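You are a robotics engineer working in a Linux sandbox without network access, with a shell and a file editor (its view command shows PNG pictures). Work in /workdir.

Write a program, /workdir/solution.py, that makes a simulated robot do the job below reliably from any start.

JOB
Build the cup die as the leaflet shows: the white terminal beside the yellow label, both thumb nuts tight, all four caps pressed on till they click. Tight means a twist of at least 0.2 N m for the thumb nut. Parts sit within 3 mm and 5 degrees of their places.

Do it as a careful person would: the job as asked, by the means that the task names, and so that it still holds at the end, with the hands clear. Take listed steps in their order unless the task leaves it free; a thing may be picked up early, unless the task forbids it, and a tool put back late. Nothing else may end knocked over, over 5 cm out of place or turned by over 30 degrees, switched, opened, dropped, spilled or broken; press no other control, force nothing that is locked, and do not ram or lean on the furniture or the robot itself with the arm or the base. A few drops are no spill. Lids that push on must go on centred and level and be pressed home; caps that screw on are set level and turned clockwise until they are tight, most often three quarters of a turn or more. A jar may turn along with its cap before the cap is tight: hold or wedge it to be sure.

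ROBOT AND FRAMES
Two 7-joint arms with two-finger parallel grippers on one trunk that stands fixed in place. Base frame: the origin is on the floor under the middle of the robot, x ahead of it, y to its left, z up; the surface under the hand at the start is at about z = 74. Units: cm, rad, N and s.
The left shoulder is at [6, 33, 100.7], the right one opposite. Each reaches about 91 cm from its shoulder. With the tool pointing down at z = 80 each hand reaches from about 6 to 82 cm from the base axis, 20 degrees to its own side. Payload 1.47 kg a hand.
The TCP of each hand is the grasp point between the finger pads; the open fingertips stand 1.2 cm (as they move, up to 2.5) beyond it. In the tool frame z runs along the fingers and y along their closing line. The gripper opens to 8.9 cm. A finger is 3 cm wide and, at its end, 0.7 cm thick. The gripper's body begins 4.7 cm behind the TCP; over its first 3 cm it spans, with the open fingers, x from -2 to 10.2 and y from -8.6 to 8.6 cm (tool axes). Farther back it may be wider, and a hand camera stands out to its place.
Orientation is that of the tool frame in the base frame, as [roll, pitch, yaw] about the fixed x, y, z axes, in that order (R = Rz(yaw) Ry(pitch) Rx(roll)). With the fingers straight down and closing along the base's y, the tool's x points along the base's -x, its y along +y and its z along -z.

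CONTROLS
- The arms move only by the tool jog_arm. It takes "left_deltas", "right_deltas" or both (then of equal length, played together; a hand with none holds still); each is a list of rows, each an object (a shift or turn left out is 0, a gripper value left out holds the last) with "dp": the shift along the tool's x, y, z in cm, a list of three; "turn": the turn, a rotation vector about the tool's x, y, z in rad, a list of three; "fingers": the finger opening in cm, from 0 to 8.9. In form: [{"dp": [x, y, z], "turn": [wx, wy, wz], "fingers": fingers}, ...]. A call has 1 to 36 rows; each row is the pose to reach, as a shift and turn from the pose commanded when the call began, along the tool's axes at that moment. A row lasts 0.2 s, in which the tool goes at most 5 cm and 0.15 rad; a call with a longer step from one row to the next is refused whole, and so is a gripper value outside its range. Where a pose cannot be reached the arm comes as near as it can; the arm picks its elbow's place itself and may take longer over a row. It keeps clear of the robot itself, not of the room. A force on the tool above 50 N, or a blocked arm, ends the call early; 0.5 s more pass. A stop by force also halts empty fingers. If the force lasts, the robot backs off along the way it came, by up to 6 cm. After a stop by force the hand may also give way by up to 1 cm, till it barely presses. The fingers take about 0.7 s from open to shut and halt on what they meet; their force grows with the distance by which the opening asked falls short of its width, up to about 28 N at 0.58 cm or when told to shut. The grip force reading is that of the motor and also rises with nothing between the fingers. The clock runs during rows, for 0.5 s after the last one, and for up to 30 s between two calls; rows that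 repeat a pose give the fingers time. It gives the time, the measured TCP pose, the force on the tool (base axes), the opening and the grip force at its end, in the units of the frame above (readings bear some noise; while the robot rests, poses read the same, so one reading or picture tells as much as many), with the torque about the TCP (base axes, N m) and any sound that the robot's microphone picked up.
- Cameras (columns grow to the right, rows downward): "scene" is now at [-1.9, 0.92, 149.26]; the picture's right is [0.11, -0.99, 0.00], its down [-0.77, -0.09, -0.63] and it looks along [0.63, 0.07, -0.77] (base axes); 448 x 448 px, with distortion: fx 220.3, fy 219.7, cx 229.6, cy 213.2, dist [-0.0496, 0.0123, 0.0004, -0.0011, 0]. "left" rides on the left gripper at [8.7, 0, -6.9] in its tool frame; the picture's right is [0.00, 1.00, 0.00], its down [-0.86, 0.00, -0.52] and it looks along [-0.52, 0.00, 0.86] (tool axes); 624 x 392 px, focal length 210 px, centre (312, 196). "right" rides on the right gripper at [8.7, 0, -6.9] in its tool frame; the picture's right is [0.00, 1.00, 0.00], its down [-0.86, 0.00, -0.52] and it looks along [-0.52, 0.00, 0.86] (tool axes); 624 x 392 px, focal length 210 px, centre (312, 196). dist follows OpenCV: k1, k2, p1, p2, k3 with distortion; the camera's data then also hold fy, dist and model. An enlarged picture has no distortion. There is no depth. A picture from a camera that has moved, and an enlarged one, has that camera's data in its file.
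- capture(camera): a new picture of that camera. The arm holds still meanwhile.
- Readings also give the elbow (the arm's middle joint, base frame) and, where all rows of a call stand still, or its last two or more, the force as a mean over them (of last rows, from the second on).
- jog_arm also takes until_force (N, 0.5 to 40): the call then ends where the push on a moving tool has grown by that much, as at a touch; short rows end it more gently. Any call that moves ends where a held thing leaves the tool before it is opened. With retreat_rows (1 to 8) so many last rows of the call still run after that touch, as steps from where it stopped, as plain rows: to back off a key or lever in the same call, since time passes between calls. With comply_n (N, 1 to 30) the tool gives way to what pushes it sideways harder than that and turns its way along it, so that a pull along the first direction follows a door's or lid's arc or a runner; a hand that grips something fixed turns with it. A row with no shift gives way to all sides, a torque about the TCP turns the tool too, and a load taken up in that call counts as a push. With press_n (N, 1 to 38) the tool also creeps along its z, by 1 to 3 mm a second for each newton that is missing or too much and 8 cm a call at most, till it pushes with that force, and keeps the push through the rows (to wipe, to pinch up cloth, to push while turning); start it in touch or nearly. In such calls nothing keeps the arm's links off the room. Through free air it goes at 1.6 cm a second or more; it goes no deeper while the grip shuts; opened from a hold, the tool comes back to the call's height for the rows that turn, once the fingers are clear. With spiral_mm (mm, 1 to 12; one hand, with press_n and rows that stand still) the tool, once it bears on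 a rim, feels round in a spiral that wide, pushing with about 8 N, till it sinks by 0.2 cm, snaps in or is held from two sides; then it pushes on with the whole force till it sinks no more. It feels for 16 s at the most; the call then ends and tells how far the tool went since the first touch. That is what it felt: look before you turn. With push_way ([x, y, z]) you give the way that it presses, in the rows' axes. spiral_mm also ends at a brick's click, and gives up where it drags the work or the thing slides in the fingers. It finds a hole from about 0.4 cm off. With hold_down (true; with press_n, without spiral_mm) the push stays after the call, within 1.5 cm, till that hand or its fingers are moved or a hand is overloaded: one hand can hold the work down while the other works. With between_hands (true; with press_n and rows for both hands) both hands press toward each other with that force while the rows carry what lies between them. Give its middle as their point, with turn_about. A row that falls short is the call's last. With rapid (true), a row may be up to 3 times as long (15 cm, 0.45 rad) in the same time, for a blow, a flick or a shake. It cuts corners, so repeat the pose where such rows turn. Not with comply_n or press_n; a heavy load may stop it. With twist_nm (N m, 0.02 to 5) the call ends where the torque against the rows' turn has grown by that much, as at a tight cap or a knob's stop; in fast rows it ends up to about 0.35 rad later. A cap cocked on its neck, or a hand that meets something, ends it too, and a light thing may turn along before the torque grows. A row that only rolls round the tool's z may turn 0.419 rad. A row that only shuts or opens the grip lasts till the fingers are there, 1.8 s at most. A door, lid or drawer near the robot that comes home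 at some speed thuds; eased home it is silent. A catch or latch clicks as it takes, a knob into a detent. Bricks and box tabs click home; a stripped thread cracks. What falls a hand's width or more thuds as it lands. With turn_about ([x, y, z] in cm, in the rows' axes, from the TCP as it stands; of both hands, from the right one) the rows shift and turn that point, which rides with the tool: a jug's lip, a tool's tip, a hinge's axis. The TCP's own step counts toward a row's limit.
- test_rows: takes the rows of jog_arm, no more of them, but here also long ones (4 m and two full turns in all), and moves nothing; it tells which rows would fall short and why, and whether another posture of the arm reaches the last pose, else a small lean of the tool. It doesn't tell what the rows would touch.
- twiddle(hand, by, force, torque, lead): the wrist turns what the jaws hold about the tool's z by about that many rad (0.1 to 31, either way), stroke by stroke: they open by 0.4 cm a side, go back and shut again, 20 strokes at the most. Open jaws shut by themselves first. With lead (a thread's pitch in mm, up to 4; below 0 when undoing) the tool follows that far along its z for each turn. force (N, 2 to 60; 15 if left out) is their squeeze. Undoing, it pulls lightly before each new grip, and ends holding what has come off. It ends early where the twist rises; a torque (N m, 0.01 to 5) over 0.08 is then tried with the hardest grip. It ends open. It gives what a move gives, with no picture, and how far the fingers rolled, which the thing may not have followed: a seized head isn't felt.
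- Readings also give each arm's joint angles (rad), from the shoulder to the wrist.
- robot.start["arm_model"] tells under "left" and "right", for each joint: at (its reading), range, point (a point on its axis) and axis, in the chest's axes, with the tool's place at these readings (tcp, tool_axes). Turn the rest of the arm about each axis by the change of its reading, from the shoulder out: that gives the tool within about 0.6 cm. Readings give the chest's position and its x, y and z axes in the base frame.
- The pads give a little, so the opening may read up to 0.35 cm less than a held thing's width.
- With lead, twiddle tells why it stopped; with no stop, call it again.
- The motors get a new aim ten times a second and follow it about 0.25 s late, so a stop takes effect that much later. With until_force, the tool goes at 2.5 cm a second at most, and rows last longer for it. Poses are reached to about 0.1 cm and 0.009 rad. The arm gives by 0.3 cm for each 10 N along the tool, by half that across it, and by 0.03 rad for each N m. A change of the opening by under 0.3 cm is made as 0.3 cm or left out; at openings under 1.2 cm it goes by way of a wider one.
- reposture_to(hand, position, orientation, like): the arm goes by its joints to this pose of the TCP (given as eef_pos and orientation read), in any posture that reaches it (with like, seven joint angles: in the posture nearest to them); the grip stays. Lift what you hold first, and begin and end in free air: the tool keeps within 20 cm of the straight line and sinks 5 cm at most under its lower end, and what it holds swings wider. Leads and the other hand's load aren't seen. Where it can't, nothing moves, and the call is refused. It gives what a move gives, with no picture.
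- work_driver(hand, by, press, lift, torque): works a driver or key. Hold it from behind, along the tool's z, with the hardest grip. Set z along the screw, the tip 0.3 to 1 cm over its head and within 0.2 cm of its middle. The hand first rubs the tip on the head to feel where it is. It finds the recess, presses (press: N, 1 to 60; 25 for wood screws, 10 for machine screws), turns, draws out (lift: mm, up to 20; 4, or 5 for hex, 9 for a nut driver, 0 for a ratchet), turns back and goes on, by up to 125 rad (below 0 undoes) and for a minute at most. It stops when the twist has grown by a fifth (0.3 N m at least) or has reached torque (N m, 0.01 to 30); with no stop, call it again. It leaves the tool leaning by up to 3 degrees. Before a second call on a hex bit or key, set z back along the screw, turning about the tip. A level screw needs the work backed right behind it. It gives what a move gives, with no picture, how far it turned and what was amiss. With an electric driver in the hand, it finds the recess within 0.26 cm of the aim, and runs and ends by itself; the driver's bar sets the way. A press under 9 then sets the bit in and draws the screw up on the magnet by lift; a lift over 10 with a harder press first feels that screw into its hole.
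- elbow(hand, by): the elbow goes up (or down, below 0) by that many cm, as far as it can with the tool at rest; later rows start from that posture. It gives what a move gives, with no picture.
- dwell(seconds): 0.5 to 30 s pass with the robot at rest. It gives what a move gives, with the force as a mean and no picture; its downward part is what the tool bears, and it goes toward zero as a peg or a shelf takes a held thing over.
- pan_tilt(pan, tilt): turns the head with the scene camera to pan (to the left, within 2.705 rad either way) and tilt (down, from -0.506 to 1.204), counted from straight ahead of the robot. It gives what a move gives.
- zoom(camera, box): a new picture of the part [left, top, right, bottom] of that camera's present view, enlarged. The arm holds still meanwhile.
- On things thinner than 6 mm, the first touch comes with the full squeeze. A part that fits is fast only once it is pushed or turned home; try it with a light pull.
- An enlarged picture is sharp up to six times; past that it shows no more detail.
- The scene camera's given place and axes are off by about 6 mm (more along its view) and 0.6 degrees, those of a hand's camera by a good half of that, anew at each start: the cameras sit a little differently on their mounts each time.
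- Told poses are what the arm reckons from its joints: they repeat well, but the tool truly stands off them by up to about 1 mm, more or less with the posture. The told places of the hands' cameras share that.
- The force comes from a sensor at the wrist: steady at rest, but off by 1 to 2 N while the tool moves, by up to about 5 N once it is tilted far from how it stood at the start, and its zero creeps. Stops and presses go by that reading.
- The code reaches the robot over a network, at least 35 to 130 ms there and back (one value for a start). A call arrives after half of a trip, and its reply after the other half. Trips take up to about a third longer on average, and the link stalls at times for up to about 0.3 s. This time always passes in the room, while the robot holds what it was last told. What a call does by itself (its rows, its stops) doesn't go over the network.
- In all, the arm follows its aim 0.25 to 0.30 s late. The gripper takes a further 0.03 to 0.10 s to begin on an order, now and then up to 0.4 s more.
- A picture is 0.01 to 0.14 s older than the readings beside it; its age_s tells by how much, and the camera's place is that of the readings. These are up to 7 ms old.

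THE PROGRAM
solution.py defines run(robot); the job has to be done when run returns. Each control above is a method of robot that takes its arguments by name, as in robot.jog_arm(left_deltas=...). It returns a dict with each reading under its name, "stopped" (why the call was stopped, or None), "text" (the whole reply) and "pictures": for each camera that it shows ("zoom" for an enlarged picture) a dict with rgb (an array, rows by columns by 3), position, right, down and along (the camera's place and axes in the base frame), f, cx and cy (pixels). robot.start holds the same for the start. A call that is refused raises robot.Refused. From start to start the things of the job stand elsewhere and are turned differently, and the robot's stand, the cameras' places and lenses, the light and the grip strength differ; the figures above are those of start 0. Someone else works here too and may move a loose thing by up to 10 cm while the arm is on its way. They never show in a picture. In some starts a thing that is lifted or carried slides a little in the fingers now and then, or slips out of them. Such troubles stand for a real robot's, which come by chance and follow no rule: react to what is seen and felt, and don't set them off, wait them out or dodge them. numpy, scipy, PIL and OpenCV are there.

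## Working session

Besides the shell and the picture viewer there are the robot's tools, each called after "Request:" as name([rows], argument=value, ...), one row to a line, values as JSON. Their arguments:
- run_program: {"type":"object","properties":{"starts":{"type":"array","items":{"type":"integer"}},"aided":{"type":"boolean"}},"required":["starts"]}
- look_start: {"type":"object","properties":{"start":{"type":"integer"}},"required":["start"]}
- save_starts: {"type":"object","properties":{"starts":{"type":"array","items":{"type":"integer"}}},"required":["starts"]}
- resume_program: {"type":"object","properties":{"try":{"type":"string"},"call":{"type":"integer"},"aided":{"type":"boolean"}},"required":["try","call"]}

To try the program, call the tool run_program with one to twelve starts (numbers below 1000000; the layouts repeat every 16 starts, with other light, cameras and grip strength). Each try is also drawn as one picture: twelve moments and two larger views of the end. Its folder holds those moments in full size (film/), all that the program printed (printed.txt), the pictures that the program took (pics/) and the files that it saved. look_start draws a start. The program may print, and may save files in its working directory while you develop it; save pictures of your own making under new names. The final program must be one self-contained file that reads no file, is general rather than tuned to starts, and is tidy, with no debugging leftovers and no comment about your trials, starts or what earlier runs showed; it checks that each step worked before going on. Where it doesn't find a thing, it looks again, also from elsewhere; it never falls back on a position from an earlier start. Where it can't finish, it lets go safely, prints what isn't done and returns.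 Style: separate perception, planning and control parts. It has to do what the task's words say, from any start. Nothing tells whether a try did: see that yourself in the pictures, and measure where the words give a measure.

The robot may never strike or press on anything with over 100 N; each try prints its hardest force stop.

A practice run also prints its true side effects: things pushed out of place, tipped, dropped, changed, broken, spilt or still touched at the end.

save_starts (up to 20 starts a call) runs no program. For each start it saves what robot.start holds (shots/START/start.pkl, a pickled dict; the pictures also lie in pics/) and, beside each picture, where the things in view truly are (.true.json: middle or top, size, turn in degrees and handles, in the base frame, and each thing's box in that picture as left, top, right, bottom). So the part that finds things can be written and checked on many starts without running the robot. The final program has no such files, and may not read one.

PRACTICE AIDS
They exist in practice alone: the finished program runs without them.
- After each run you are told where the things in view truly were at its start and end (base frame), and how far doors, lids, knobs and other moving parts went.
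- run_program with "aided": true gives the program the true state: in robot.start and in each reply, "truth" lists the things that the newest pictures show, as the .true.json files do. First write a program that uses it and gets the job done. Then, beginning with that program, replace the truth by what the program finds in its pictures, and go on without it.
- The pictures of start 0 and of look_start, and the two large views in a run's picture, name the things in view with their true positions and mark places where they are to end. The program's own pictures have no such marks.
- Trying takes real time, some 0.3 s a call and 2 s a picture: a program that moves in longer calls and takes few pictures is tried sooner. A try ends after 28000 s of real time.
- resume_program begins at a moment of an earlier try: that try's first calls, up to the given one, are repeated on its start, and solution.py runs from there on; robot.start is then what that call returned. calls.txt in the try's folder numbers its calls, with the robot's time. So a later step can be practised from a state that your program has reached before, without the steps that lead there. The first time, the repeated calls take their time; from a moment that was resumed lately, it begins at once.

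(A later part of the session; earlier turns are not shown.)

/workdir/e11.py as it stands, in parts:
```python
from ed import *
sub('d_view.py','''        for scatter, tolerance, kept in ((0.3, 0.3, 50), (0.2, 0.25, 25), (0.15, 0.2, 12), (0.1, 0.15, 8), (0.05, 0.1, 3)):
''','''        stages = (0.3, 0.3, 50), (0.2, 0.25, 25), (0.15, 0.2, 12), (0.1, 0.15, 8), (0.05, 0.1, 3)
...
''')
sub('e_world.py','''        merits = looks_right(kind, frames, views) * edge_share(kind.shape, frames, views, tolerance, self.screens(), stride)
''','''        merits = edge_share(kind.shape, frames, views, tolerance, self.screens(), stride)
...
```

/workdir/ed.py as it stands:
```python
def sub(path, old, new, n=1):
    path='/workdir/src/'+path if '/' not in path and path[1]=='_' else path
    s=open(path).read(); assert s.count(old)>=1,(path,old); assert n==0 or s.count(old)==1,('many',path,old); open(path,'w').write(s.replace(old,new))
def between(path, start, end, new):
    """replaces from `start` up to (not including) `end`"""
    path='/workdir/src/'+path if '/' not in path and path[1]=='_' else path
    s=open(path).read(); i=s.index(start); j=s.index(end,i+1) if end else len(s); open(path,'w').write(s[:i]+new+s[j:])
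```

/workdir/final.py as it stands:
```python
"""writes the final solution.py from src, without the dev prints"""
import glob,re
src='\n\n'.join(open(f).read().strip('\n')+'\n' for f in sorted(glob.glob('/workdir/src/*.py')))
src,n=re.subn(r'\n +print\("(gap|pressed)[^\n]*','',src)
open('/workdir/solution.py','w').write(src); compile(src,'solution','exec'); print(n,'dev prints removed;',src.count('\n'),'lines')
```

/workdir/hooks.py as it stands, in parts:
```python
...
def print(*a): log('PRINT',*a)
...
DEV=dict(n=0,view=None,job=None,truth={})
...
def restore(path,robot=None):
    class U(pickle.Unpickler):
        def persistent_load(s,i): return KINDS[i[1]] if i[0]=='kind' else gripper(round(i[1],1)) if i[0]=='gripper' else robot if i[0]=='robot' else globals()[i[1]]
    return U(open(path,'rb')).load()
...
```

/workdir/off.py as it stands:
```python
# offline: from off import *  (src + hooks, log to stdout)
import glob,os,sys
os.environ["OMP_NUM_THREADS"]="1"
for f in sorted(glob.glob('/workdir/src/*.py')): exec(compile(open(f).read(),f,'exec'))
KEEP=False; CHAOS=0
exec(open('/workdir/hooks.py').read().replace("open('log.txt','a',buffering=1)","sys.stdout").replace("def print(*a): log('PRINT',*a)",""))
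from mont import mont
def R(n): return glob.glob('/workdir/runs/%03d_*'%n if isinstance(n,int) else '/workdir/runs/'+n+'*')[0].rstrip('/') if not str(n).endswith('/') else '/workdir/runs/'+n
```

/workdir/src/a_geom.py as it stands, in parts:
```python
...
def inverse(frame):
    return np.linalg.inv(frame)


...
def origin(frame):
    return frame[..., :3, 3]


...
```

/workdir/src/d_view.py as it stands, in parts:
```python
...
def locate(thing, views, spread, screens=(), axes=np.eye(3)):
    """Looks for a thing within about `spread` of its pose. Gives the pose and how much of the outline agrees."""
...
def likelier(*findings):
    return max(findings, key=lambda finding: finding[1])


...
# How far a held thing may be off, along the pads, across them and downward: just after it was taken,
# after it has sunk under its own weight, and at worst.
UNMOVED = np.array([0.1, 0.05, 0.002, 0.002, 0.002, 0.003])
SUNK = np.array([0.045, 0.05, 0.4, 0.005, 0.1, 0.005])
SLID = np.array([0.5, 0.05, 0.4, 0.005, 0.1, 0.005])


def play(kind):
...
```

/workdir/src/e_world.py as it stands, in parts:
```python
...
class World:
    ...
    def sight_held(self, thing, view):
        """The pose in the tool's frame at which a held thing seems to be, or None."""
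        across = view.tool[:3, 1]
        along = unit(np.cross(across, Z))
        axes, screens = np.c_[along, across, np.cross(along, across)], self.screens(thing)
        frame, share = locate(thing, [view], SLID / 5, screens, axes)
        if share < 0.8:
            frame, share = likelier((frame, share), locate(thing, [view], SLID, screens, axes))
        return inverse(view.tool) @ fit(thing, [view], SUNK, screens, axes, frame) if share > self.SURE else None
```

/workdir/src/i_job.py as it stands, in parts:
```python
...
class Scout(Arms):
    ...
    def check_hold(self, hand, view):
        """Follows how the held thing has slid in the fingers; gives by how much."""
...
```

```bash
cd /workdir && cat src/c_parts.py
```

```text
# ======================================================================================
# The things of the job. Each stands on its own z = 0 (the die base: its top face), and its
# x runs along the die, so that the yellow label and the white terminal lie toward -y.
# ======================================================================================

STUDS, NESTS, BUSHES = (-7.9, 7.9), (-2.9, 2.9), (-12.4, 12.4)
THREAD, PITCH = 0.75, 0.125     # how far a nut is screwed on, and how far in one turn
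HOME = 0.28                     # how far above its place a part may seem to be


@dataclass(eq=False)
class Kind:
    name: str
    shape: Shape
    colour: str
    width: float = 0.0              # between the fingers
    levels: tuple = ()              # heights on the part at which the fingertips may end
    round: bool = False
    reversible: bool = False        # it may lie end for end
    two_faced: bool = False         # it may lie upside down
    upright: float = 0.8            # cosine of the most that the hand may lean when it puts the part in
    mark: tuple = None              # a colour, and patches of which one shows it; tells ends and kinds apart


@dataclass(eq=False)
class Thing:
    kind: Kind
    pose: np.ndarray
    loose: bool = False
    vetted: bool = False            # seen closely from all sides since it came to rest

    @property
    def centre(self):
        return place(self.pose, self.kind.shape.centre)

    @property
    def flipped(self):
        return self.pose @ pose(2 * self.kind.shape.centre[2] * Z, np.pi * Y)

    def face_up(self):
        """Of two faces that are alike, takes the upper one as the top."""
        if self.kind.two_faced and self.pose[2, 2] < 0:
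            self.pose = self.flipped


def symmetries(kind):
    """Turns of a thing after which it is as good as before."""
    return spin(Z, around(24 if kind.round else 2 if kind.reversible else 1))


def plate(length, width, thickness, *holes):
    shape = Shape(0.3).box((-length / 2, -width / 2, 0), (length / 2, width / 2, thickness))
    for radius, places in holes:
        shape.bore(radius, thickness, at=places, bottom=0)
    return shape


def turned(*profile):
    return Shape(0.15).lathe(*profile)


def patch(low, high, z):
    return grid(np.linspace(low[0], high[0], 6), np.linspace(low[1], high[1], 2), [z])


def dot(z):
    return patch((-0.1, -0.1), (0.1, 0.1), z)


TRAY = Kind("tray", plate(80, 32, 1.2), "wood")
LEAFLET = Kind("leaflet", plate(42, 29.7, 0.1), "white")
HOLDER = Kind("pillar holder", turned((1.7, 0), (1.7, 3)).bore(0.97, 3), "wood", round=True)
BASE = Kind("die base",
            Shape(0.25).box((-14.93, -4.39, -1.6), (14.93, 4.39, 0)).rectangle((-8.5, -4.27), (0.5, -2.96), 0)
            .lathe((0.4, 0), (0.4, 5.65), (0.3, 5.75), at=STUDS)
            .lathe((1.6, 0), (1.6, 3), at=BUSHES).bore(0.83, 3, 0.15, at=BUSHES),
            "steel", mark=("pale yellow", patch((-8, -4), (0, -3.2), 0)))
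INSULATOR = Kind("insulating plate", plate(18.8, 5.18, 0.8, (0.46, STUDS)),
                 "brown", 5.18, (0.2, 0.4), reversible=True, two_faced=True)
HEATER = Kind("heater plate",
              plate(18.8, 5.18, 1.2, (0.46, STUDS), (0.95, NESTS)).box((4.2, -3.8, 0.2), (6.6, -2.6, 1.06)),
              "black", 5.18, (0.25, 0.6), mark=("white", patch((4.5, -3.5), (6.3, -2.9), 1.06)))
CAVITY = Kind("cavity block", plate(18.8, 5.18, 2.2, (0.46, STUDS)).bore(2.12, 2.2, at=NESTS),
              "steel", 5.18, (0.5, 1.0, 1.7), reversible=True)
PUNCH_PLATE = Kind("punch plate", plate(29, 4.2, 1.2, (0.84, BUSHES), (0.48, NESTS)),
                   "teal", 4.2, (0.25, 0.65), reversible=True, two_faced=True)
PLUG = Kind("ejector plug", turned((0.76, 0), (0.9, 0.15), (0.9, 1.85), (0.76, 2)),
            "brass", 1.8, (1.35, 0.8), round=True, two_faced=True)
NUT = Kind("thumb nut",
           turned((0.75, 0), (0.75, 0.5), (1.31, 0.5), (1.29, 1.6)).bore(0.42, 1.6, 0.07, bottom=0),
           "brass", 2.65, (0.55,), round=True, upright=0.999, mark=("dark", dot(1.55), dot(0.05)))
PUNCH = Kind("cup punch",
             turned((1.27, 0), (2, 1.35), (1.65, 1.35), (1.65, 4.65), (1.5, 4.8), (0.4, 4.8), (0.4, 6.8), (0.22, 7.1)),
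             "steel", 3.3, (2.6, 3.2), round=True)
RING = Kind("draw ring", turned((2.5, 0), (2.5, 0.95), (2.45, 1)).bore(1.72, 1, 0.06, bottom=0),
            "brass", 5.0, (0.25, 0.55), round=True, two_faced=True)
PILLAR = Kind("guide pillar", turned((0.65, 0), (0.8, 0.15), (0.8, 10.7), (0.5, 11)).circle(0.8, 2.7),
              "steel", 1.6, (7.5, 6.0), round=True, mark=("dark", np.r_[dot(0.6), dot(1.6)]))
SPRING = Kind("rubber spring", turned((1.6, 0), (1.6, 4.6)).bore(0.87, 4.6, bottom=0),
              "red", 3.2, (2.0, 3.0, 1.0), round=True, two_faced=True)
PILLAR_CAP = Kind("pillar cap", turned((1.25, 0), (1.25, 1.2), (1.25, 1.42), (1.05, 1.62)).circle(0.84, 0),
                  "yellow", 2.5, (0.4, 0.9), round=True, mark=("yellow", dot(1.62)))
PUNCH_CAP = Kind("punch cap", turned((0.9, 0), (0.9, 1), (0.9, 1.42), (0.7, 1.62)).circle(0.44, 0),
                 "black", 1.8, (0.4, 0.9), round=True)

# The loose parts, those that are easiest to tell first.
STOCK = {PUNCH_PLATE: 1, HEATER: 1, INSULATOR: 1, CAVITY: 1, SPRING: 2, RING: 2, PUNCH: 2, NUT: 2,
         PILLAR_CAP: 2, PLUG: 2, PUNCH_CAP: 2, PILLAR: 2}


@dataclass(eq=False)
class Step:
    """One part of the leaflet: its place on the base, and what guides it in from which height."""
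    kind: Kind
    x: float
    z: float
    guide: Kind
    entry: float
    fit: str = "sliding"    # or "tight", "screwed" or "snapped"
    part: Thing = None      # once it is on the die
    clicked: bool = False
    done: bool = False

    @property
    def name(self):
        return self.kind.name if not self.x else f"{'left' if self.x < 0 else 'right'} {self.kind.name}"

    @property
    def depth(self):
        return self.entry - self.z

    @property
    def rest(self):
        """How far from home the part comes to rest before it is screwed or pressed."""
        return {"screwed": THREAD, "snapped": 0.15}.get(self.fit, 0.0)

    @property
    def slack(self):
        """How far from home it may be when the fingers let go of it."""
        return self.depth - 0.35 if self.fit == "tight" else self.rest + HOME


def leaflet():
    table = [(INSULATOR, [0], 0.0, BASE, 5.75),
             (HEATER, [0], 0.8, BASE, 5.75),
             (PLUG, NESTS, 0.8, HEATER, 2.0, "tight"),
             (CAVITY, [0], 2.0, BASE, 5.75),
             (NUT, STUDS, 4.2, BASE, 5.75, "screwed"),
             (PUNCH, NESTS, 2.82, CAVITY, 4.2),
             (RING, NESTS, 4.2, PUNCH, 7.62),
             (PILLAR, BUSHES, 0.0, BASE, 3.0),
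             (SPRING, BUSHES, 3.0, PILLAR, 11.0),
             (PUNCH_PLATE, [0], 7.6, BASE, 11.0),
             (PILLAR_CAP, BUSHES, 9.8, PILLAR, 11.0, "snapped"),
             (PUNCH_CAP, NESTS, 8.9, PUNCH, 9.92, "snapped")]
    return [Step(kind, x, *rest) for kind, places, *rest in table for x in places]


CAMERA_MOUNT = pose_from_axes((8.7, 0, -6.95), [(0, 1, 0), (-0.856, 0, -0.517), (-0.517, 0, 0.856)])


def fingertip(width):
    """How far the fingertips stand beyond the TCP at this opening."""
    return np.sqrt(5.5 ** 2 - (width / 2 - 0.9) ** 2) - 3


@lru_cache(maxsize=128)
def gripper(width, whole=False):
    """What the hand's camera sees of the gripper, or the whole hand up to the wrist; in the tool's frame."""
    shape, half, tip = Shape(9), width / 2, fingertip(width)
    for side in (-1, 1):
        shape.box((-1.5, side * half, tip - 1.1), (1.5, side * (half + 0.7), tip))
        shape.box((-1.5, side * half, tip - 4.1), (1.5, side * (half + 1.35), tip - 1.1))
        shape.box((-1.5, side * half, -7), (1.5, side * (half + 1.8), tip - 3.9))
        shape.box((-1.5, side * half, -8), (1.5, side * (5.5 + 0.75 * half), -4.2))
    shape.box((-2.2, -5.2, -8), (2.9, 5.2, -4.7))
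    if whole:
        shape.box((-6, -5.2, -12), (3.8, 5.2, -8)).box((3.8, -2.2, -12), (10.7, 2.2, -6.2))
        shape.lathe((5.5, -30), (5, -12))
    return Kind("gripper", shape, "black")
```

```bash
cd /workdir && cat src/a_geom.py src/f_kin.py; ls v | head -80; ls runs
```

```text
"""Builds the cup die from its twenty loose parts, in the order of the leaflet.

Perception matches edge models of the parts to the hand cameras' pictures, planning picks
grasps and paths over a height map of what was seen, and control moves the hands by feel.
Lengths are in cm, angles in rad and forces in N. A pose is a 4 x 4 matrix.
"""

from dataclasses import dataclass, field, replace
from functools import cached_property, lru_cache

import cv2
import numpy as np
from scipy.optimize import linprog
from scipy.spatial.transform import Rotation

# ======================================================================================
# Geometry
# ======================================================================================

X, Y, Z = np.eye(3)
DEG = np.pi / 180


def pose(position=(0, 0, 0), turn=(0, 0, 0)):
    """Pose(s) from position(s) and rotation vector(s)."""
    position, turn = np.broadcast_arrays(np.asarray(position, float), np.asarray(turn, float))
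    out = np.zeros(position.shape[:-1] + (4, 4))
    matrices = Rotation.from_rotvec(turn.reshape(-1, 3).copy()).as_matrix()
    out[..., :3, :3] = matrices.reshape(position.shape + (3,))
    out[..., :3, 3] = position
    out[..., 3, 3] = 1
    return out


def pose_from_axes(position, axes):
    return pose(position, Rotation.from_matrix(np.transpose(axes)).as_rotvec())


def spin(axis, angle):
    return pose(turn=np.multiply.outer(angle, axis))


def inverse(frame):
    return np.linalg.inv(frame)


def rotate(frame, vectors):
    return np.asarray(vectors) @ np.swapaxes(frame[..., :3, :3], -1, -2)


def apply(frame, points):
    """Points (M x 3) of one or many frames, in the frames' parent."""
    return rotate(frame, points) + frame[..., None, :3, 3]


def place(frame, point):
    """One point of one or many frames, in the frames' parent."""
    return apply(frame, [point])[..., 0, :]


def origin(frame):
    return frame[..., :3, 3]


def raised(frame, height):
    return pose(np.multiply.outer(height, Z)) @ frame


def turn_of(frame):
    matrices = frame[..., :3, :3]
    return Rotation.from_matrix(matrices.reshape(-1, 3, 3)).as_rotvec().reshape(matrices.shape[:-1])


def norm(vectors):
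    return np.linalg.norm(vectors, axis=-1)


def unit(vectors):
    return vectors / np.maximum(norm(vectors), 1e-9)[..., None]


def wrap(angle):
    return (angle + np.pi) % (2 * np.pi) - np.pi


def grid(*axes):
    return np.stack(np.meshgrid(*axes, indexing="ij"), -1).reshape(-1, len(axes))


def around(count):
    return np.arange(count) * 2 * np.pi / count


def angle_between(one, other):
    return np.arctan2(norm(np.cross(one, other)), np.sum(one * other, -1))


def swing(start, end):
    """Rotation vector of the shortest turn that takes one direction to another."""
    return unit(np.cross(start, end)) * angle_between(start, end)[..., None]


def tool_pose(position, heading, tilt=0.0):
    """A hand pointing down, its camera looking toward `heading`; tilt > 0 raises the camera."""
    return pose(position) @ spin(Z, heading) @ spin(Y, np.pi + np.asarray(tilt))


def lean_and_heading(tool):
    """Splits a tool's orientation into a lean (rotation vector) from straight down and a heading."""
    lean = swing(-Z, tool[..., :3, 2])
    upright = pose(turn=-lean) @ tool
    return lean, np.arctan2(-upright[..., 0, 1], upright[..., 1, 1])


# ======================================================================================
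# Planning
# ======================================================================================


class Arm:
    """Kinematics of one arm, solved with the elbow straight up."""

    FREE = [0, 1, 3, 4, 5, 6]

    def __init__(self, model, chest):
        self.rest = np.array(model["at"])
        self.limits = np.array(model["range"])
        self.points = apply(chest, model["point"])
        self.axes = unit(rotate(chest, model["axis"]))
        self.tool = chest @ pose_from_axes(model["tcp"], model["tool_axes"])
        self.shoulder = self.points[1]
        self.sense = np.sign(self.axes[0][2])

    def forward(self, joints):
        """Tool pose, joint places and joint axes for each row of joint angles."""
        frame = np.broadcast_to(np.eye(4), (len(joints), 4, 4))
        points, axes = [], []
        for point, axis, angle in zip(self.points, self.axes, (joints - self.rest).T):
            points.append(place(frame, point))
            axes.append(frame[:, :3, :3] @ axis)
            frame = frame @ (pose(point) @ spin(axis, angle) @ pose(-point))
        return frame @ self.tool, np.stack(points, 1), np.stack(axes, 1)

    def solve(self, tools):
        """Joint angles, whether they reach each tool pose within the limits, and the joints' places."""
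        tools = tools.reshape(-1, 4, 4)
        wrist = origin(tools) - 22 * tools[:, :3, 2] - self.shoulder
        azimuth = np.arctan2(wrist[:, 1], wrist[:, 0])
        joints = np.tile([0, 0.3, 0, 1.7, 0, 1.1, 0.0], (len(tools), 1))
        joints[:, 0] = self.sense * azimuth
        joints[:, 6] = self.sense * wrap(azimuth + np.pi - lean_and_heading(tools)[1])
        for _ in range(16):
            now, points, axes = self.forward(joints)
            error = np.c_[(origin(tools) - origin(now)) / 30, turn_of(tools @ inverse(now))]
            effect = np.concatenate([np.cross(axes, origin(now)[:, None] - points) / 30, axes], -1)[:, self.FREE]
            step = np.linalg.solve(effect @ np.swapaxes(effect, 1, 2) + 1e-3 * np.eye(6), effect @ error[..., None])
            joints[:, self.FREE] += step[..., 0] / np.maximum(1, np.abs(step).max(1) / 0.4)
            joints[:, 3] = np.maximum(joints[:, 3], 0.55)
        joints[:, 6] = wrap(joints[:, 6])
        return joints, norm(error) < 2e-3, points

    def strain(self, tools, relief=None):
        """How awkward each tool pose is for the arm; infinite where it is out of reach, or where the wrist would
        stand straight, or come near the other arm's stand or the things on the table."""
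        joints, reached, places = self.solve(tools)
        _, _, _, elbow, swivel, bend, roll = joints.T
        wrist, roll = places[:, 5], np.abs(roll)
        reached &= (elbow < 2.75) & (np.abs(swivel) < 2.0) & (bend > 0.2) & (roll < 2.75)
        reached &= (norm((wrist - self.shoulder * (1, -1, 1))[:, :2]) > 28) & (norm(wrist[:, :2]) > 20)
        if relief:
            reached &= wrist[:, 2] > relief.under(wrist, 5) + 10
        excess = [2 * (0.85 - elbow), 2 * (elbow - 2.5), 2 * (0.5 - bend), 1.5 * (roll - 2.2)]
        return np.where(reached, np.maximum(excess, 0).sum(0) + 0.05 * roll, np.inf)
a.png
b.png
col.pkl
held.pkl
m.jpg
m.png
o1.txt
o2.txt
s32.pkl
s32.png
s35.pkl
s35.png
s38.pkl
s38.png
s42.pkl
s42.png
s45.pkl
s45.png
s47.pkl
s47.png
t28a.txt
t28b.txt
002_start1
003_start0
004_start0
005_start0
006_start5
007_start0
008_start16
008_start19
009_start32
009_start35
009_start38
009_start42
009_start45
009_start47
010_start0
011_start0
012_start0
013_start0
014_start0
015_start0
016_start0
017_start0
018_start0
019_start0
020_start1
020_start13
020_start3
020_start6
021_start1
022_start1
023_start18
023_start20
023_start23
023_start24
023_start26
023_start27
024_start18
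024_start21
024_start23
024_start24
024_start25
024_start26
024_start27
024_start28
025_start28
026_start49
026_start51
026_start54
026_start58
026_start59
026_start60
026_start61
026_start63
027_start64
027_start66
027_start68
027_start69
027_start71
027_start72
027_start73
027_start78
```

```bash
cd /workdir && cp -r src src_old6 && python - <<'E'
from ed import *
sub('e_world.py','''            frame, share = likelier((frame, share), locate(thing, [view], SLID, screens, axes))
        return inverse''','''            frame, share = likelier((frame, share), locate(thing, [view], SLID, screens, axes))
        if share < self.PROVEN:
            far, agreement = locate(thing, [view], SLIPPING, screens, axes)
            if agreement > 0.8:
                return inverse(view.tool) @ far
        return inverse''')
sub('d_view.py','''# after it has sunk under its own weight, and at worst.''','''# after it has sunk under its own weight, after it has slid, and when it is about to slip out.''')
sub('d_view.py','''SLID = np.array([0.5, 0.05, 0.4, 0.005, 0.1, 0.005])
''','''SLID = np.array([0.5, 0.05, 0.4, 0.005, 0.1, 0.005])
SLIPPING = np.array([1.5, 0.05, 1.2, 0.005, 0.3, 0.005])
''')
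E
cat > t29.py <<'E'
from off import *
import off; off.LOG=open('/dev/null','w')
for run,n in (('027_start68',429),('027_start64',463),('027_start64',467)):
    d=restore('runs/%s/o/%d.pkl'%(run,n)); job,v,h=d['job'],d['view'],d['hand']; DEV['job']=job
    old=h.hold.copy(); s=job.check_hold(h,v); print(run,n,s,origin(old),origin(h.hold))
E
python t29.py; cat src/g_plan.py
```

```text
027_start68 429 0.9079484388059397 [-0.04  0.04  4.47] [-1.61  0.05  6.62]
027_start64 463 0.028346783906806727 [0.12 0.   2.91] [0.12 0.   2.91]
027_start64 467 0.00540768273005044 [0.1  0.02 2.91] [0.1  0.02 2.91]
def probes(width, held=None, hold=None, pitch=0.7):
    """Points on the hand, and on a thing held at the pose `hold`, in the tool's frame."""
    points = gripper(round(width, 1), True).shape.skin(pitch)
    return points if held is None else np.r_[points, apply(hold, held.kind.shape.skin(pitch))]


def headroom(relief, tools, points, margin):
    """For each tool pose, the least height of the points over whatever lies within `margin` of them."""
    chunks = [apply(chunk, points) for chunk in np.array_split(tools, len(tools) // 200 + 1)]
    return np.concatenate([(chunk[..., 2] - relief.under(chunk, margin)).min(1) for chunk in chunks])


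def hand_costs(arm, relief, tools, width, opening, rise):
    """What it costs to have the hand at each pose around a thing that wide, and `rise` above it."""
    shape, tools = tools.shape[:-2], tools.reshape(-1, 4, 4)
    shut = probes(width)
    points = np.r_[probes(opening), shut[shut[:, 2] > 0]]
    points = points[(points[:, 2] > -9) | (np.arange(len(points)) % 5 == 0)]
    costs, left = np.full(len(tools), np.inf), np.flatnonzero(tools[:, 2, 2] < -0.05)
    left = left[norm(origin(tools[left]) - 20 * tools[left, :3, 2] - arm.shoulder) < 80]
    left = left[headroom(relief, tools[left], points[points[:, 2] > 0], 0.25) > 0.06]
    left = left[headroom(relief, tools[left], points, 0.25) > 0.06]
    if len(left):
        crowding = sum(0.5 * (headroom(relief, tools[left], points, margin) < 0.06) for margin in (0.5, 1.0, 1.75))
        crowding += 3 * np.maximum(1 - headroom(relief, tools[left], points[points[:, 2] < -3], 0.75), 0)
        lean = angle_between(tools[left, :3, 2], -Z)
        strain = np.maximum(arm.strain(tools[left], relief), arm.strain(raised(tools[left], rise)))
        costs[left] = crowding + 2 * lean + strain
    return costs.reshape(shape)


@lru_cache(maxsize=None)
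def grasps(kind):
    """Tool poses in a thing's frame at which the fingers can hold it, and what each costs."""
    depth, tip = min(0.9, kind.width / 2 - 0.35), fingertip(kind.width)
    levels = np.array(kind.levels)
    if kind.round:
        level, tilt, offset = grid(range(len(levels)), np.array([-30, -15, -8, 0, 8, 15, 30]) * DEG, (0, -0.8, 0.8)).T
        tools = tool_pose(np.outer(levels[level.astype(int)] + depth, Z) + np.outer(offset, X), 0.0, tilt)
        return tools @ pose((depth - tip) * Z), 0.2 * level + np.where(offset * tilt, np.inf, 2 * np.abs(offset))
    length = kind.shape.high[0]
    level, offset, end, tilt, roll = grid(range(len(levels)), np.linspace(-0.8, 0.8, 9) * length,
                                          around(1 if kind.reversible else 2), np.arange(-30, 46, 15) * DEG,
                                          np.arange(-10, 11, 5) * DEG).T
    tools = pose(np.outer(offset, X), np.outer(roll, X)) @ tool_pose((0, 0, 0), end, tilt)
    corners = apply(tools, grid((-1.5, 1.5), (-kind.width / 2, kind.width / 2), [tip])).reshape(-1, 2, 2, 3)
    lowest = np.take_along_axis(corners, corners[..., 2].argmin(1)[:, None, :, None], 1)[:, 0]
    tools = raised(tools, levels[level.astype(int)] - lowest[..., 2].max(1))
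    tools = pose(np.outer(offset - (lowest[..., 0].mean(1) + corners[..., 0].mean((1, 2))) / 2, X)) @ tools
    costs = 0.2 * level + 0.45 * np.abs(offset) + 12 * np.abs(roll) + 1.5 * np.abs(tilt)
    if kind is HEATER:
        costs[offset > 2] = np.inf      # the terminal is in the way
    return tools, costs


@lru_cache(maxsize=None)
def turning_grasps(kind):
    """Grasps from any side of a round thing, each costed with the best way to set it down from there."""
    length, tip = kind.shape.high[2], fingertip(kind.width)
    along, depth, tilt = grid(np.linspace(-0.5, length + 0.5, 10), (0.2, 0.45, 0.7, 1.1), around(36)).T
    tools = tool_pose(np.outer(along, Z), 0.0, tilt) @ pose(np.outer(depth - tip, Z))
    heights = np.arange(0.05, length, 0.1)
    across, _, down = np.moveaxis(apply(inverse(tools), np.outer(heights, Z)), -1, 0)
    inside = np.minimum(1.6 - np.abs(across), tip - down)       # how far the thing's axis lies within the pads
    excess = 2 * kind.shape.radii(heights) - kind.width
    bearing = 0.1 * np.sum((inside > 0.25) & (np.abs(excess) < 0.1), 1)
    usable = (bearing > 0.45) & ~np.any((inside > -0.6) & (excess > 0.1), 1) & (down.min(1) > -3.5)
    costs = 1 / bearing[usable] + 0.1 * np.abs(along[usable] - length / 2)
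    return tools[usable], costs + releases(kind, inverse(tools[usable]))[1].min(0)


def releases(kind, holds):
    """Attitudes in which a held round thing can be let go on level ground, for all tilts of the hand, and their
    costs. Let go near enough to upright, it rights itself; on its side it needs one more grasp."""
    shape, tilts = kind.shape, np.arange(-65, 66, 5) * DEG
    tools = tool_pose((0, 0, 0), 0.0, tilts)
    frames = tools[:, None] @ holds
    lowest = np.array([apply(each, shape.points[::3])[..., 2].min(-1) for each in frames])
    room = apply(tools, probes(kind.width + 0.8))[..., 2].min(1)[:, None] - lowest
    angle = np.arccos(np.clip(np.abs(frames[..., 2, 2]) if kind.two_faced else frames[..., 2, 2], -1, 1))
    tipping, askew = np.arctan2(shape.drums[0][2], shape.centre[2]), np.abs(angle - np.pi / 2)
    costs = np.select([angle < 0.55 * tipping, askew < 0.5], [2 * angle / tipping, 10 + 2 * askew], 20 - angle)
    drop = np.maximum(0.25 - room, 0)
    costs += np.abs(tilts)[:, None] + 2 * np.maximum(0.8 - room, 0) + np.where(drop < 0.7, 4 * drop, np.inf)
    frames[..., :3, 3] -= place(frames, shape.centre) * (1, 1, 0) + (lowest - drop)[..., None] * Z
    return frames, costs


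def centred(hold, kind):
    """A thing's pose in the tool's frame once the fingers have squared it up and taken it to the middle."""
    if kind.round:
        turn = swing(hold[:3, 2], unit(hold[:3, 2] * (1, 0, 1)))
    else:
        turn = swing(hold[:3, 1], np.sign(hold[1, 1]) * Y)
    hold = moved(hold, fingertip(kind.width) * Z, np.r_[0, 0, 0, turn])
    return pose(-hold[1, 3] * Y) @ hold


@dataclass
class Pick:
    cost: float
    thing: Thing
    hand: object
    tool: np.ndarray
    opening: float
    direct: bool        # whether the thing can go straight to its place from this grasp


DETOUR = 4     # what it costs to set a thing down and take it again


def plan_pick(hands, world, thing, seat, rise, without=()):
    """The best way to take a thing: so that it can go to its seat, or else to a better place for a new grasp."""
    kind, relief, plans = thing.kind, world.relief(thing, *without), []
    tumbled = kind.round and thing.pose[2, 2] < 0.7
    tools, costs = turning_grasps(kind) if tumbled else grasps(kind)
    picks = thing.pose @ symmetries(kind)[:, None] @ tools
    likely = (np.abs(picks[..., 2, 1]) < (0.3 if kind.round else 0.65)) & (picks[..., 2, 2] < -0.6) & np.isfinite(costs)
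    central = (np.abs(origin(tools)[:, 0]) < 3.5) & (costs < 3) & (tools[:, 2, 2] < -kind.upright) & (not tumbled)
    repeats = sum(np.abs(picks - miss).sum((-2, -1)) < 2 for miss in world.misses)
    for hand in hands:
        put_costs = np.full(len(tools), np.inf)
        put_costs[central] = hand_costs(hand.arm, relief, seat @ symmetries(kind)[:, None] @ tools[central],
                                        kind.width, kind.width + 0.8, rise).min(0)
        for spare, risk in ((1.4, 0), (0.7, 1.5)):
            total = np.full(likely.shape, np.inf)
            total[likely] = hand_costs(hand.arm, relief, picks[likely], kind.width, kind.width + spare, 5)
            total += risk + 2 * repeats + costs + np.minimum(put_costs, DETOUR)
            total += 0.3 if hand.parked else 0.03 * norm(turn_of(picks @ inverse(hand.tool)))
            best = np.unravel_index(total.argmin(), total.shape)
            plans.append(Pick(total[best], thing, hand, picks[best], kind.width + spare, put_costs[best[1]] < DETOUR))
    best = min(plans, key=lambda plan: plan.cost)
    return best if np.isfinite(best.cost) else None


def plan_clearing(hands, world, thing, seat):
    """If loose things keep the fingers from a part, a way to take the nearest of them; else None."""
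    def gap(other):
        points = [apply(each.pose, each.kind.shape.skin(1.0)) for each in (thing, other)]
        return norm(points[0][:, None] - points[1]).min()

    near = sorted((other for other in world.others(thing) if other.loose and gap(other) < 4), key=gap)
    if near and plan_pick(hands, world, thing, seat, 0, near):
        for other in near:
            pick = plan_pick(hands, world, other, seat, 0)
            if pick:
                return replace(pick, direct=False)
    return None


def plan_drag(world, thing):
    """The point on top of a thing by which to draw it, and the shift that brings it most into the open."""
    relief, skin = world.relief(thing), apply(thing.pose, thing.kind.shape.skin(0.5))
    near = skin[norm((skin - thing.centre)[:, :2]) < 0.5 + 0.5 * thing.kind.width]
    shifts = rotate(spin(Z, around(16)), 4 * X)
    swept = skin + np.linspace(0.2, 1, 5)[:, None, None, None] * shifts[:, None]
    bumps = np.mean(relief.under(swept, 0) > swept[..., 2] + 0.2, (0, 2))
    crowding = np.mean(relief.under(swept[-1], 2) > skin[:, 2].min() + 0.3, 1)
    remoteness = norm(thing.centre + shifts - world.base.centre * (1, 0, 1))
    return np.r_[thing.centre[:2], near[:, 2].max()], shifts[np.argmin(10 * bumps + crowding + 0.02 * remoteness)]


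def plan_put(hand, world, goals, rise, extra=0.0):
    """Of the poses that the held thing may be brought to, the one that suits the hand best, and its cost."""
    kind, tools = hand.held.kind, goals @ inverse(hand.hold)
    relief = world.relief(hand.held)
    costs = np.minimum(*(hand_costs(hand.arm, relief, raised(tools, drop), kind.width, kind.width + 0.8, rise)
                         + 3 * drop for drop in (0.0, 0.4)))
    costs += extra + 0.05 * norm(turn_of(tools @ inverse(hand.tool)))
    return (goals[costs.argmin()], costs.min()) if np.isfinite(costs).any() else (None, np.inf)


def plan_rest(hands, hand, world, seat):
    """A free place near the robot to set the held thing down, the right way up if that can be done."""
    kind, relief = hand.held.kind, world.relief(hand.held)
    spots = grid(np.arange(34, 70, 2.0), np.arange(-40, 41, 2.0), [0.0])
    spots[:, 2] = Relief(world.table, world.all(TRAY)).under(spots)
    spots = spots[(relief.under(spots) < spots[:, 2] + 0.1) & (norm((spots - hand.arm.shoulder)[:, :2]) < 64)]
    inserter = min((each.arm.shoulder for each in hands), key=lambda shoulder: norm(shoulder - origin(seat)))
    reach = (spots - inserter) * (1, 1, 0)
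    costs = 0.03 * norm(spots - hand.held.centre) + 0.2 * np.maximum(np.abs(norm(reach) - 50) - 10, 0)
    costs += sum(relief.under(spots, kind.width / 2 + margin) > spots[:, 2] + 0.3 for margin in (2, 3, 5))
    costs += 0.2 * (relief.under(np.linspace(hand.held.centre, spots, 30), 2.0).max(0) - spots[:, 2])
    stances, stance_costs = releases(kind, hand.hold[None]) if kind.round else (pose()[None, None], np.zeros((1, 1)))
    options = []
    for index in np.argsort(stance_costs[:, 0]):
        least = stance_costs[index, 0]
        if not np.isfinite(least) or any(cost < least + 2 for _, cost in options):
            break
        goals = pose(spots)[:, None] @ spin(Z, around(24)) @ stances[index, 0]
        sole = apply(goals, kind.shape.skin(1.5)[::3])
        ground = spots[:, 2, None, None]
        level = np.all((relief.under(sole, 1.0) < ground + 0.3) & (relief.under(sole, 0) > ground - 0.3), -1)
        lengthwise = np.abs(np.sum(goals[..., :3, 2] * unit(reach)[:, None], -1)) * (least > 10)
        extra = (least + costs[:, None] + 2 * lengthwise)[level]
        some = np.argsort(extra, kind="stable")[:1000]
        options.append(plan_put(hand, world, goals[level][some], 3, extra[some]))
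    return min(options, key=lambda option: option[1], default=[None])[0]


def plan_hover(hand, step, goal):
    """Where the tool waits over a part's way in; a plate waits to one side, as it would hide the die."""
    sides = np.outer((0, 0) if step.kind.round else (8.5, -8.5), goal[:3, 1])
    tools = pose(sides + (step.depth + 2.2) * Z) @ goal @ inverse(hand.hold)
    return tools[np.argmin(hand.arm.strain(tools) + 0.1 * norm(origin(tools) - origin(hand.tool)))]


def plan_reach(hands, relief, point, width, leans):
    """A hand, and a pose at which it has its fingertips, that far apart, at a point. It points straight down, or
    leans outward by one of the given angles."""
    plans = [(np.inf, None, None)]
    for hand in hands:
        outward = pose(point, np.outer(leans, unit(np.cross(point - hand.arm.shoulder, Z))))
        tools = (outward[:, None] @ tool_pose(fingertip(width) * Z, around(24))).reshape(-1, 4, 4)
        costs = hand_costs(hand.arm, relief, raised(tools, 0.3), width, width + 1.4 * (width > 0), 3)
        costs += 2 * hand.parked + 0.1 * norm(turn_of(tools @ inverse(hand.tool)))
        plans.append((costs.min(), hand, tools[costs.argmin()]))
    return min(plans, key=lambda plan: plan[0])[1:]


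def plan_view(hand, world, point, distance, heading=np.pi, tilt=20 * DEG):
    """A tool pose from which the camera sees a point past the fingers, near the wished heading and tilt."""
    turns, tilts = grid(wrap(around(24)), np.arange(-15, 51, 5) * DEG).T
    tools = tool_pose((0, 0, 0), heading + turns, tilts)
    tools[:, :3, 3] = point - place(tools @ CAMERA_MOUNT, distance * unit(Z - 0.16 * Y))
    costs = np.abs(turns) + 2 * np.abs(tilts - tilt) + hand.arm.strain(tools)
    costs[headroom(world.relief(), tools, probes(hand.width, pitch=1.5), 2.0) < 2] = np.inf
    return tools[costs.argmin()] if np.isfinite(costs.min()) else None


def glide(start, goal, shares, turn=None):
    """Poses between two tool poses; the heading changes by `turn`, else the short way."""
    (lean, heading), (last_lean, last_heading) = lean_and_heading(start), lean_and_heading(goal)
    turn = wrap(last_heading - heading) if turn is None else turn
    places = origin(start) + np.outer(shares, origin(goal) - origin(start))
    return pose(places, lean + np.outer(shares, last_lean - lean)) @ tool_pose((0, 0, 0), heading + shares * turn)


def paced(path, stride, turn=0.13):
    """Rows along a finely drawn path that start and end gently, at most `stride` and `turn` apart."""
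    steps = inverse(path[:-1]) @ path[1:]
    clock = np.r_[0, np.cumsum(np.maximum(norm(origin(steps)) / stride, norm(turn_of(steps)) / turn) + 1e-9)]
    if clock[-1] < 1e-3:
        return path[-1:]
    speeds = np.ones(int(clock[-1]) + 2)
    speeds[[0, -1]] = 0.5
    marks = np.interp(np.cumsum(speeds) / speeds.sum() * clock[-1], clock, np.arange(len(path)))
    before = np.minimum(marks.astype(int), len(steps) - 1)
    shares = (marks - before)[:, None]
    return path[before] @ pose(shares * origin(steps[before]), shares * turn_of(steps[before]))


def straight(start, goal, stride):
    return paced(glide(start, goal, np.linspace(0, 1, 12)), stride)


def jiggle(frame, size, kind):
    """Poses that rub a part to and fro through `frame`, in ever new directions, under a light push."""
    clock = np.arange(1, 21)
    fade = np.minimum(1, (clock[-1] - clock) / 2)
    way = np.c_[np.cos(clock / 6), np.sin(clock / 6), 0 * clock]
    shifts = (size * fade * np.sin(clock))[:, None] * way - 0.15 * Z
    twists = 0.5 * size / kind.shape.high[0] * fade * np.sin(clock / 1.45) * (not kind.round)
    return frame @ pose(shifts, np.outer(twists, Z))


def strides(paths, points):
    """How far the fastest of the tool's points goes over the table from each pose of the paths to the next."""
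    return norm(np.diff(apply(paths, points)[..., :2], axis=1)).max(-1)


def lifted(paths, relief, points, clearance):
    """The paths at the least heights at which the tool's points clear everything, rising and sinking on a slope."""
    room = headroom(relief, paths.reshape(-1, 4, 4), points, 1.25).reshape(paths.shape[:2])
    heights = origin(paths)[..., 2] + clearance - room
    heights[:, [0, -1]] = np.maximum(heights[:, [0, -1]], origin(paths)[:, [0, -1], 2])
    gone = np.cumsum(np.pad(strides(paths, points[::len(points) // 20]), ((0, 0), (1, 0))), 1)
    sloped = heights[:, None] - 1.2 * np.maximum(np.abs(gone[:, None] - gone[..., None]) - 1.5, 0)
    return raised(paths, sloped.max(-1) - origin(paths)[..., 2])


def hazard(paths, world, relief, load):
    """The length of each path, which counts for more where a load would fall far or on to other things."""
    points, ground = apply(paths, load), world.table + TRAY.shape.high[2]
    fall = np.maximum(points[..., 2].min(-1) - ground, 0)
    clutter = np.minimum(3 * np.mean(relief.under(points, 2.0) > ground + 0.3, -1), 1)
    lengths = np.hypot(strides(paths, load), np.diff(origin(paths)[..., 2]))
    return np.sum(lengths * (1 + 0.3 * fall + clutter * (2 + fall))[:, 1:], 1) + 2 * fall[:, 0] + 2 * fall[:, -1]


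def plan_rise(hand, height):
    """Rows that swing the whole arm up about its shoulder, which a wrist at its limits doesn't hinder."""
    axis = unit(np.cross(origin(hand.tool) - hand.arm.shoulder, Z))
    path = moved(hand.tool, hand.arm.shoulder, np.outer(np.arange(0, 1.5, 0.03), np.r_[0, 0, 0, axis]))
    return paced(path[:np.argmax(origin(path)[:, 2] > height) + 2], 3)


def plan_route(hand, world, goal, clearance, stride):
    """Rows that go straight up, along a curve as low as `clearance` allows, and straight down. A load goes
    round other things rather than over them."""
    relief, start, shares = world.relief(hand.held), hand.tool, np.linspace(0, 1, 46)
    wanted = hand.arm.sense * (hand.joints[6] - hand.arm.solve(goal)[0][0, 6])
    turn = wanted + wrap(lean_and_heading(goal)[1] - lean_and_heading(start)[1] - wanted)
    paths = np.array([glide(start, goal, np.clip((shares - max(late, 0)) / (1 - abs(late)), 0, 1), turn)
                      for late in (0, -0.6, 0.6)])
    paths[..., :3, 3] = origin(glide(start, goal, shares))
    inward = unit((hand.arm.shoulder - (origin(start) + origin(goal)) / 2) * (1, 1, 0))
    bends = np.multiply.outer([(0, 0), (8, 8), (19, 19)], inward)
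    if hand.held:
        pulls = np.concatenate([[0 * X]] + [rotate(spin(Z, around(8)), size * X) for size in (10, 24)])
        bends = np.r_[bends, pulls[grid(range(len(pulls)), range(len(pulls)))]]
    bows = 3 * (shares * (1 - shares))[:, None] * (np.c_[1 - shares, shares] @ bends)
    paths = (pose(bows)[:, None] @ paths).reshape(-1, len(shares), 4, 4)
    if hand.held:
        load = apply(hand.hold, hand.held.kind.shape.paint)
        stretch = norm(place(paths, -22 * Z) - hand.arm.shoulder)
        overreach = np.maximum(stretch.max(1) - np.maximum(stretch[:, [0, -1]].max(1), 70), 0)
        risks = hazard(lifted(paths, relief, load, clearance), world, relief, load) + 50 * overreach
        paths = paths[np.argsort(risks)[:24]]
    paths = lifted(paths, relief, probes(hand.width, hand.held, hand.hold), clearance)
    costs = hazard(paths, world, relief, load) if hand.held else np.arange(len(paths))
    misses = np.sum(~hand.arm.solve(paths[:, ::3])[1].reshape(len(paths), -1), 1)
    path = paths[np.argmin(costs + 1000 * misses)]
    return np.r_[straight(start, path[0], 0.6 * stride), paced(path, stride), straight(path[-1], goal, 0.6 * stride)]
```

```bash
cd /workdir && python final.py && awk 'length>120' solution.py | wc -l && grep -n "print(" solution.py && grep -nE "open\(|pickle|truth|import " solution.py; python -m pyflakes solution.py 2>&1 | head; cp solution.py final_v1.py
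```

```text
2 dev prints removed; 2154 lines
0
1742:                print(f"looking: {mishap}")
2130:                print(f"{name}: {mishap}")
2150:        print("Not done: " + ", ".join(missing) if missing else "The cup die is built.")
8:from dataclasses import dataclass, field, replace
9:from functools import cached_property, lru_cache
11:import cv2
12:import numpy as np
13:from scipy.optimize import linprog
14:from scipy.spatial.transform import Rotation
python3.13: No module named pyflakes
```

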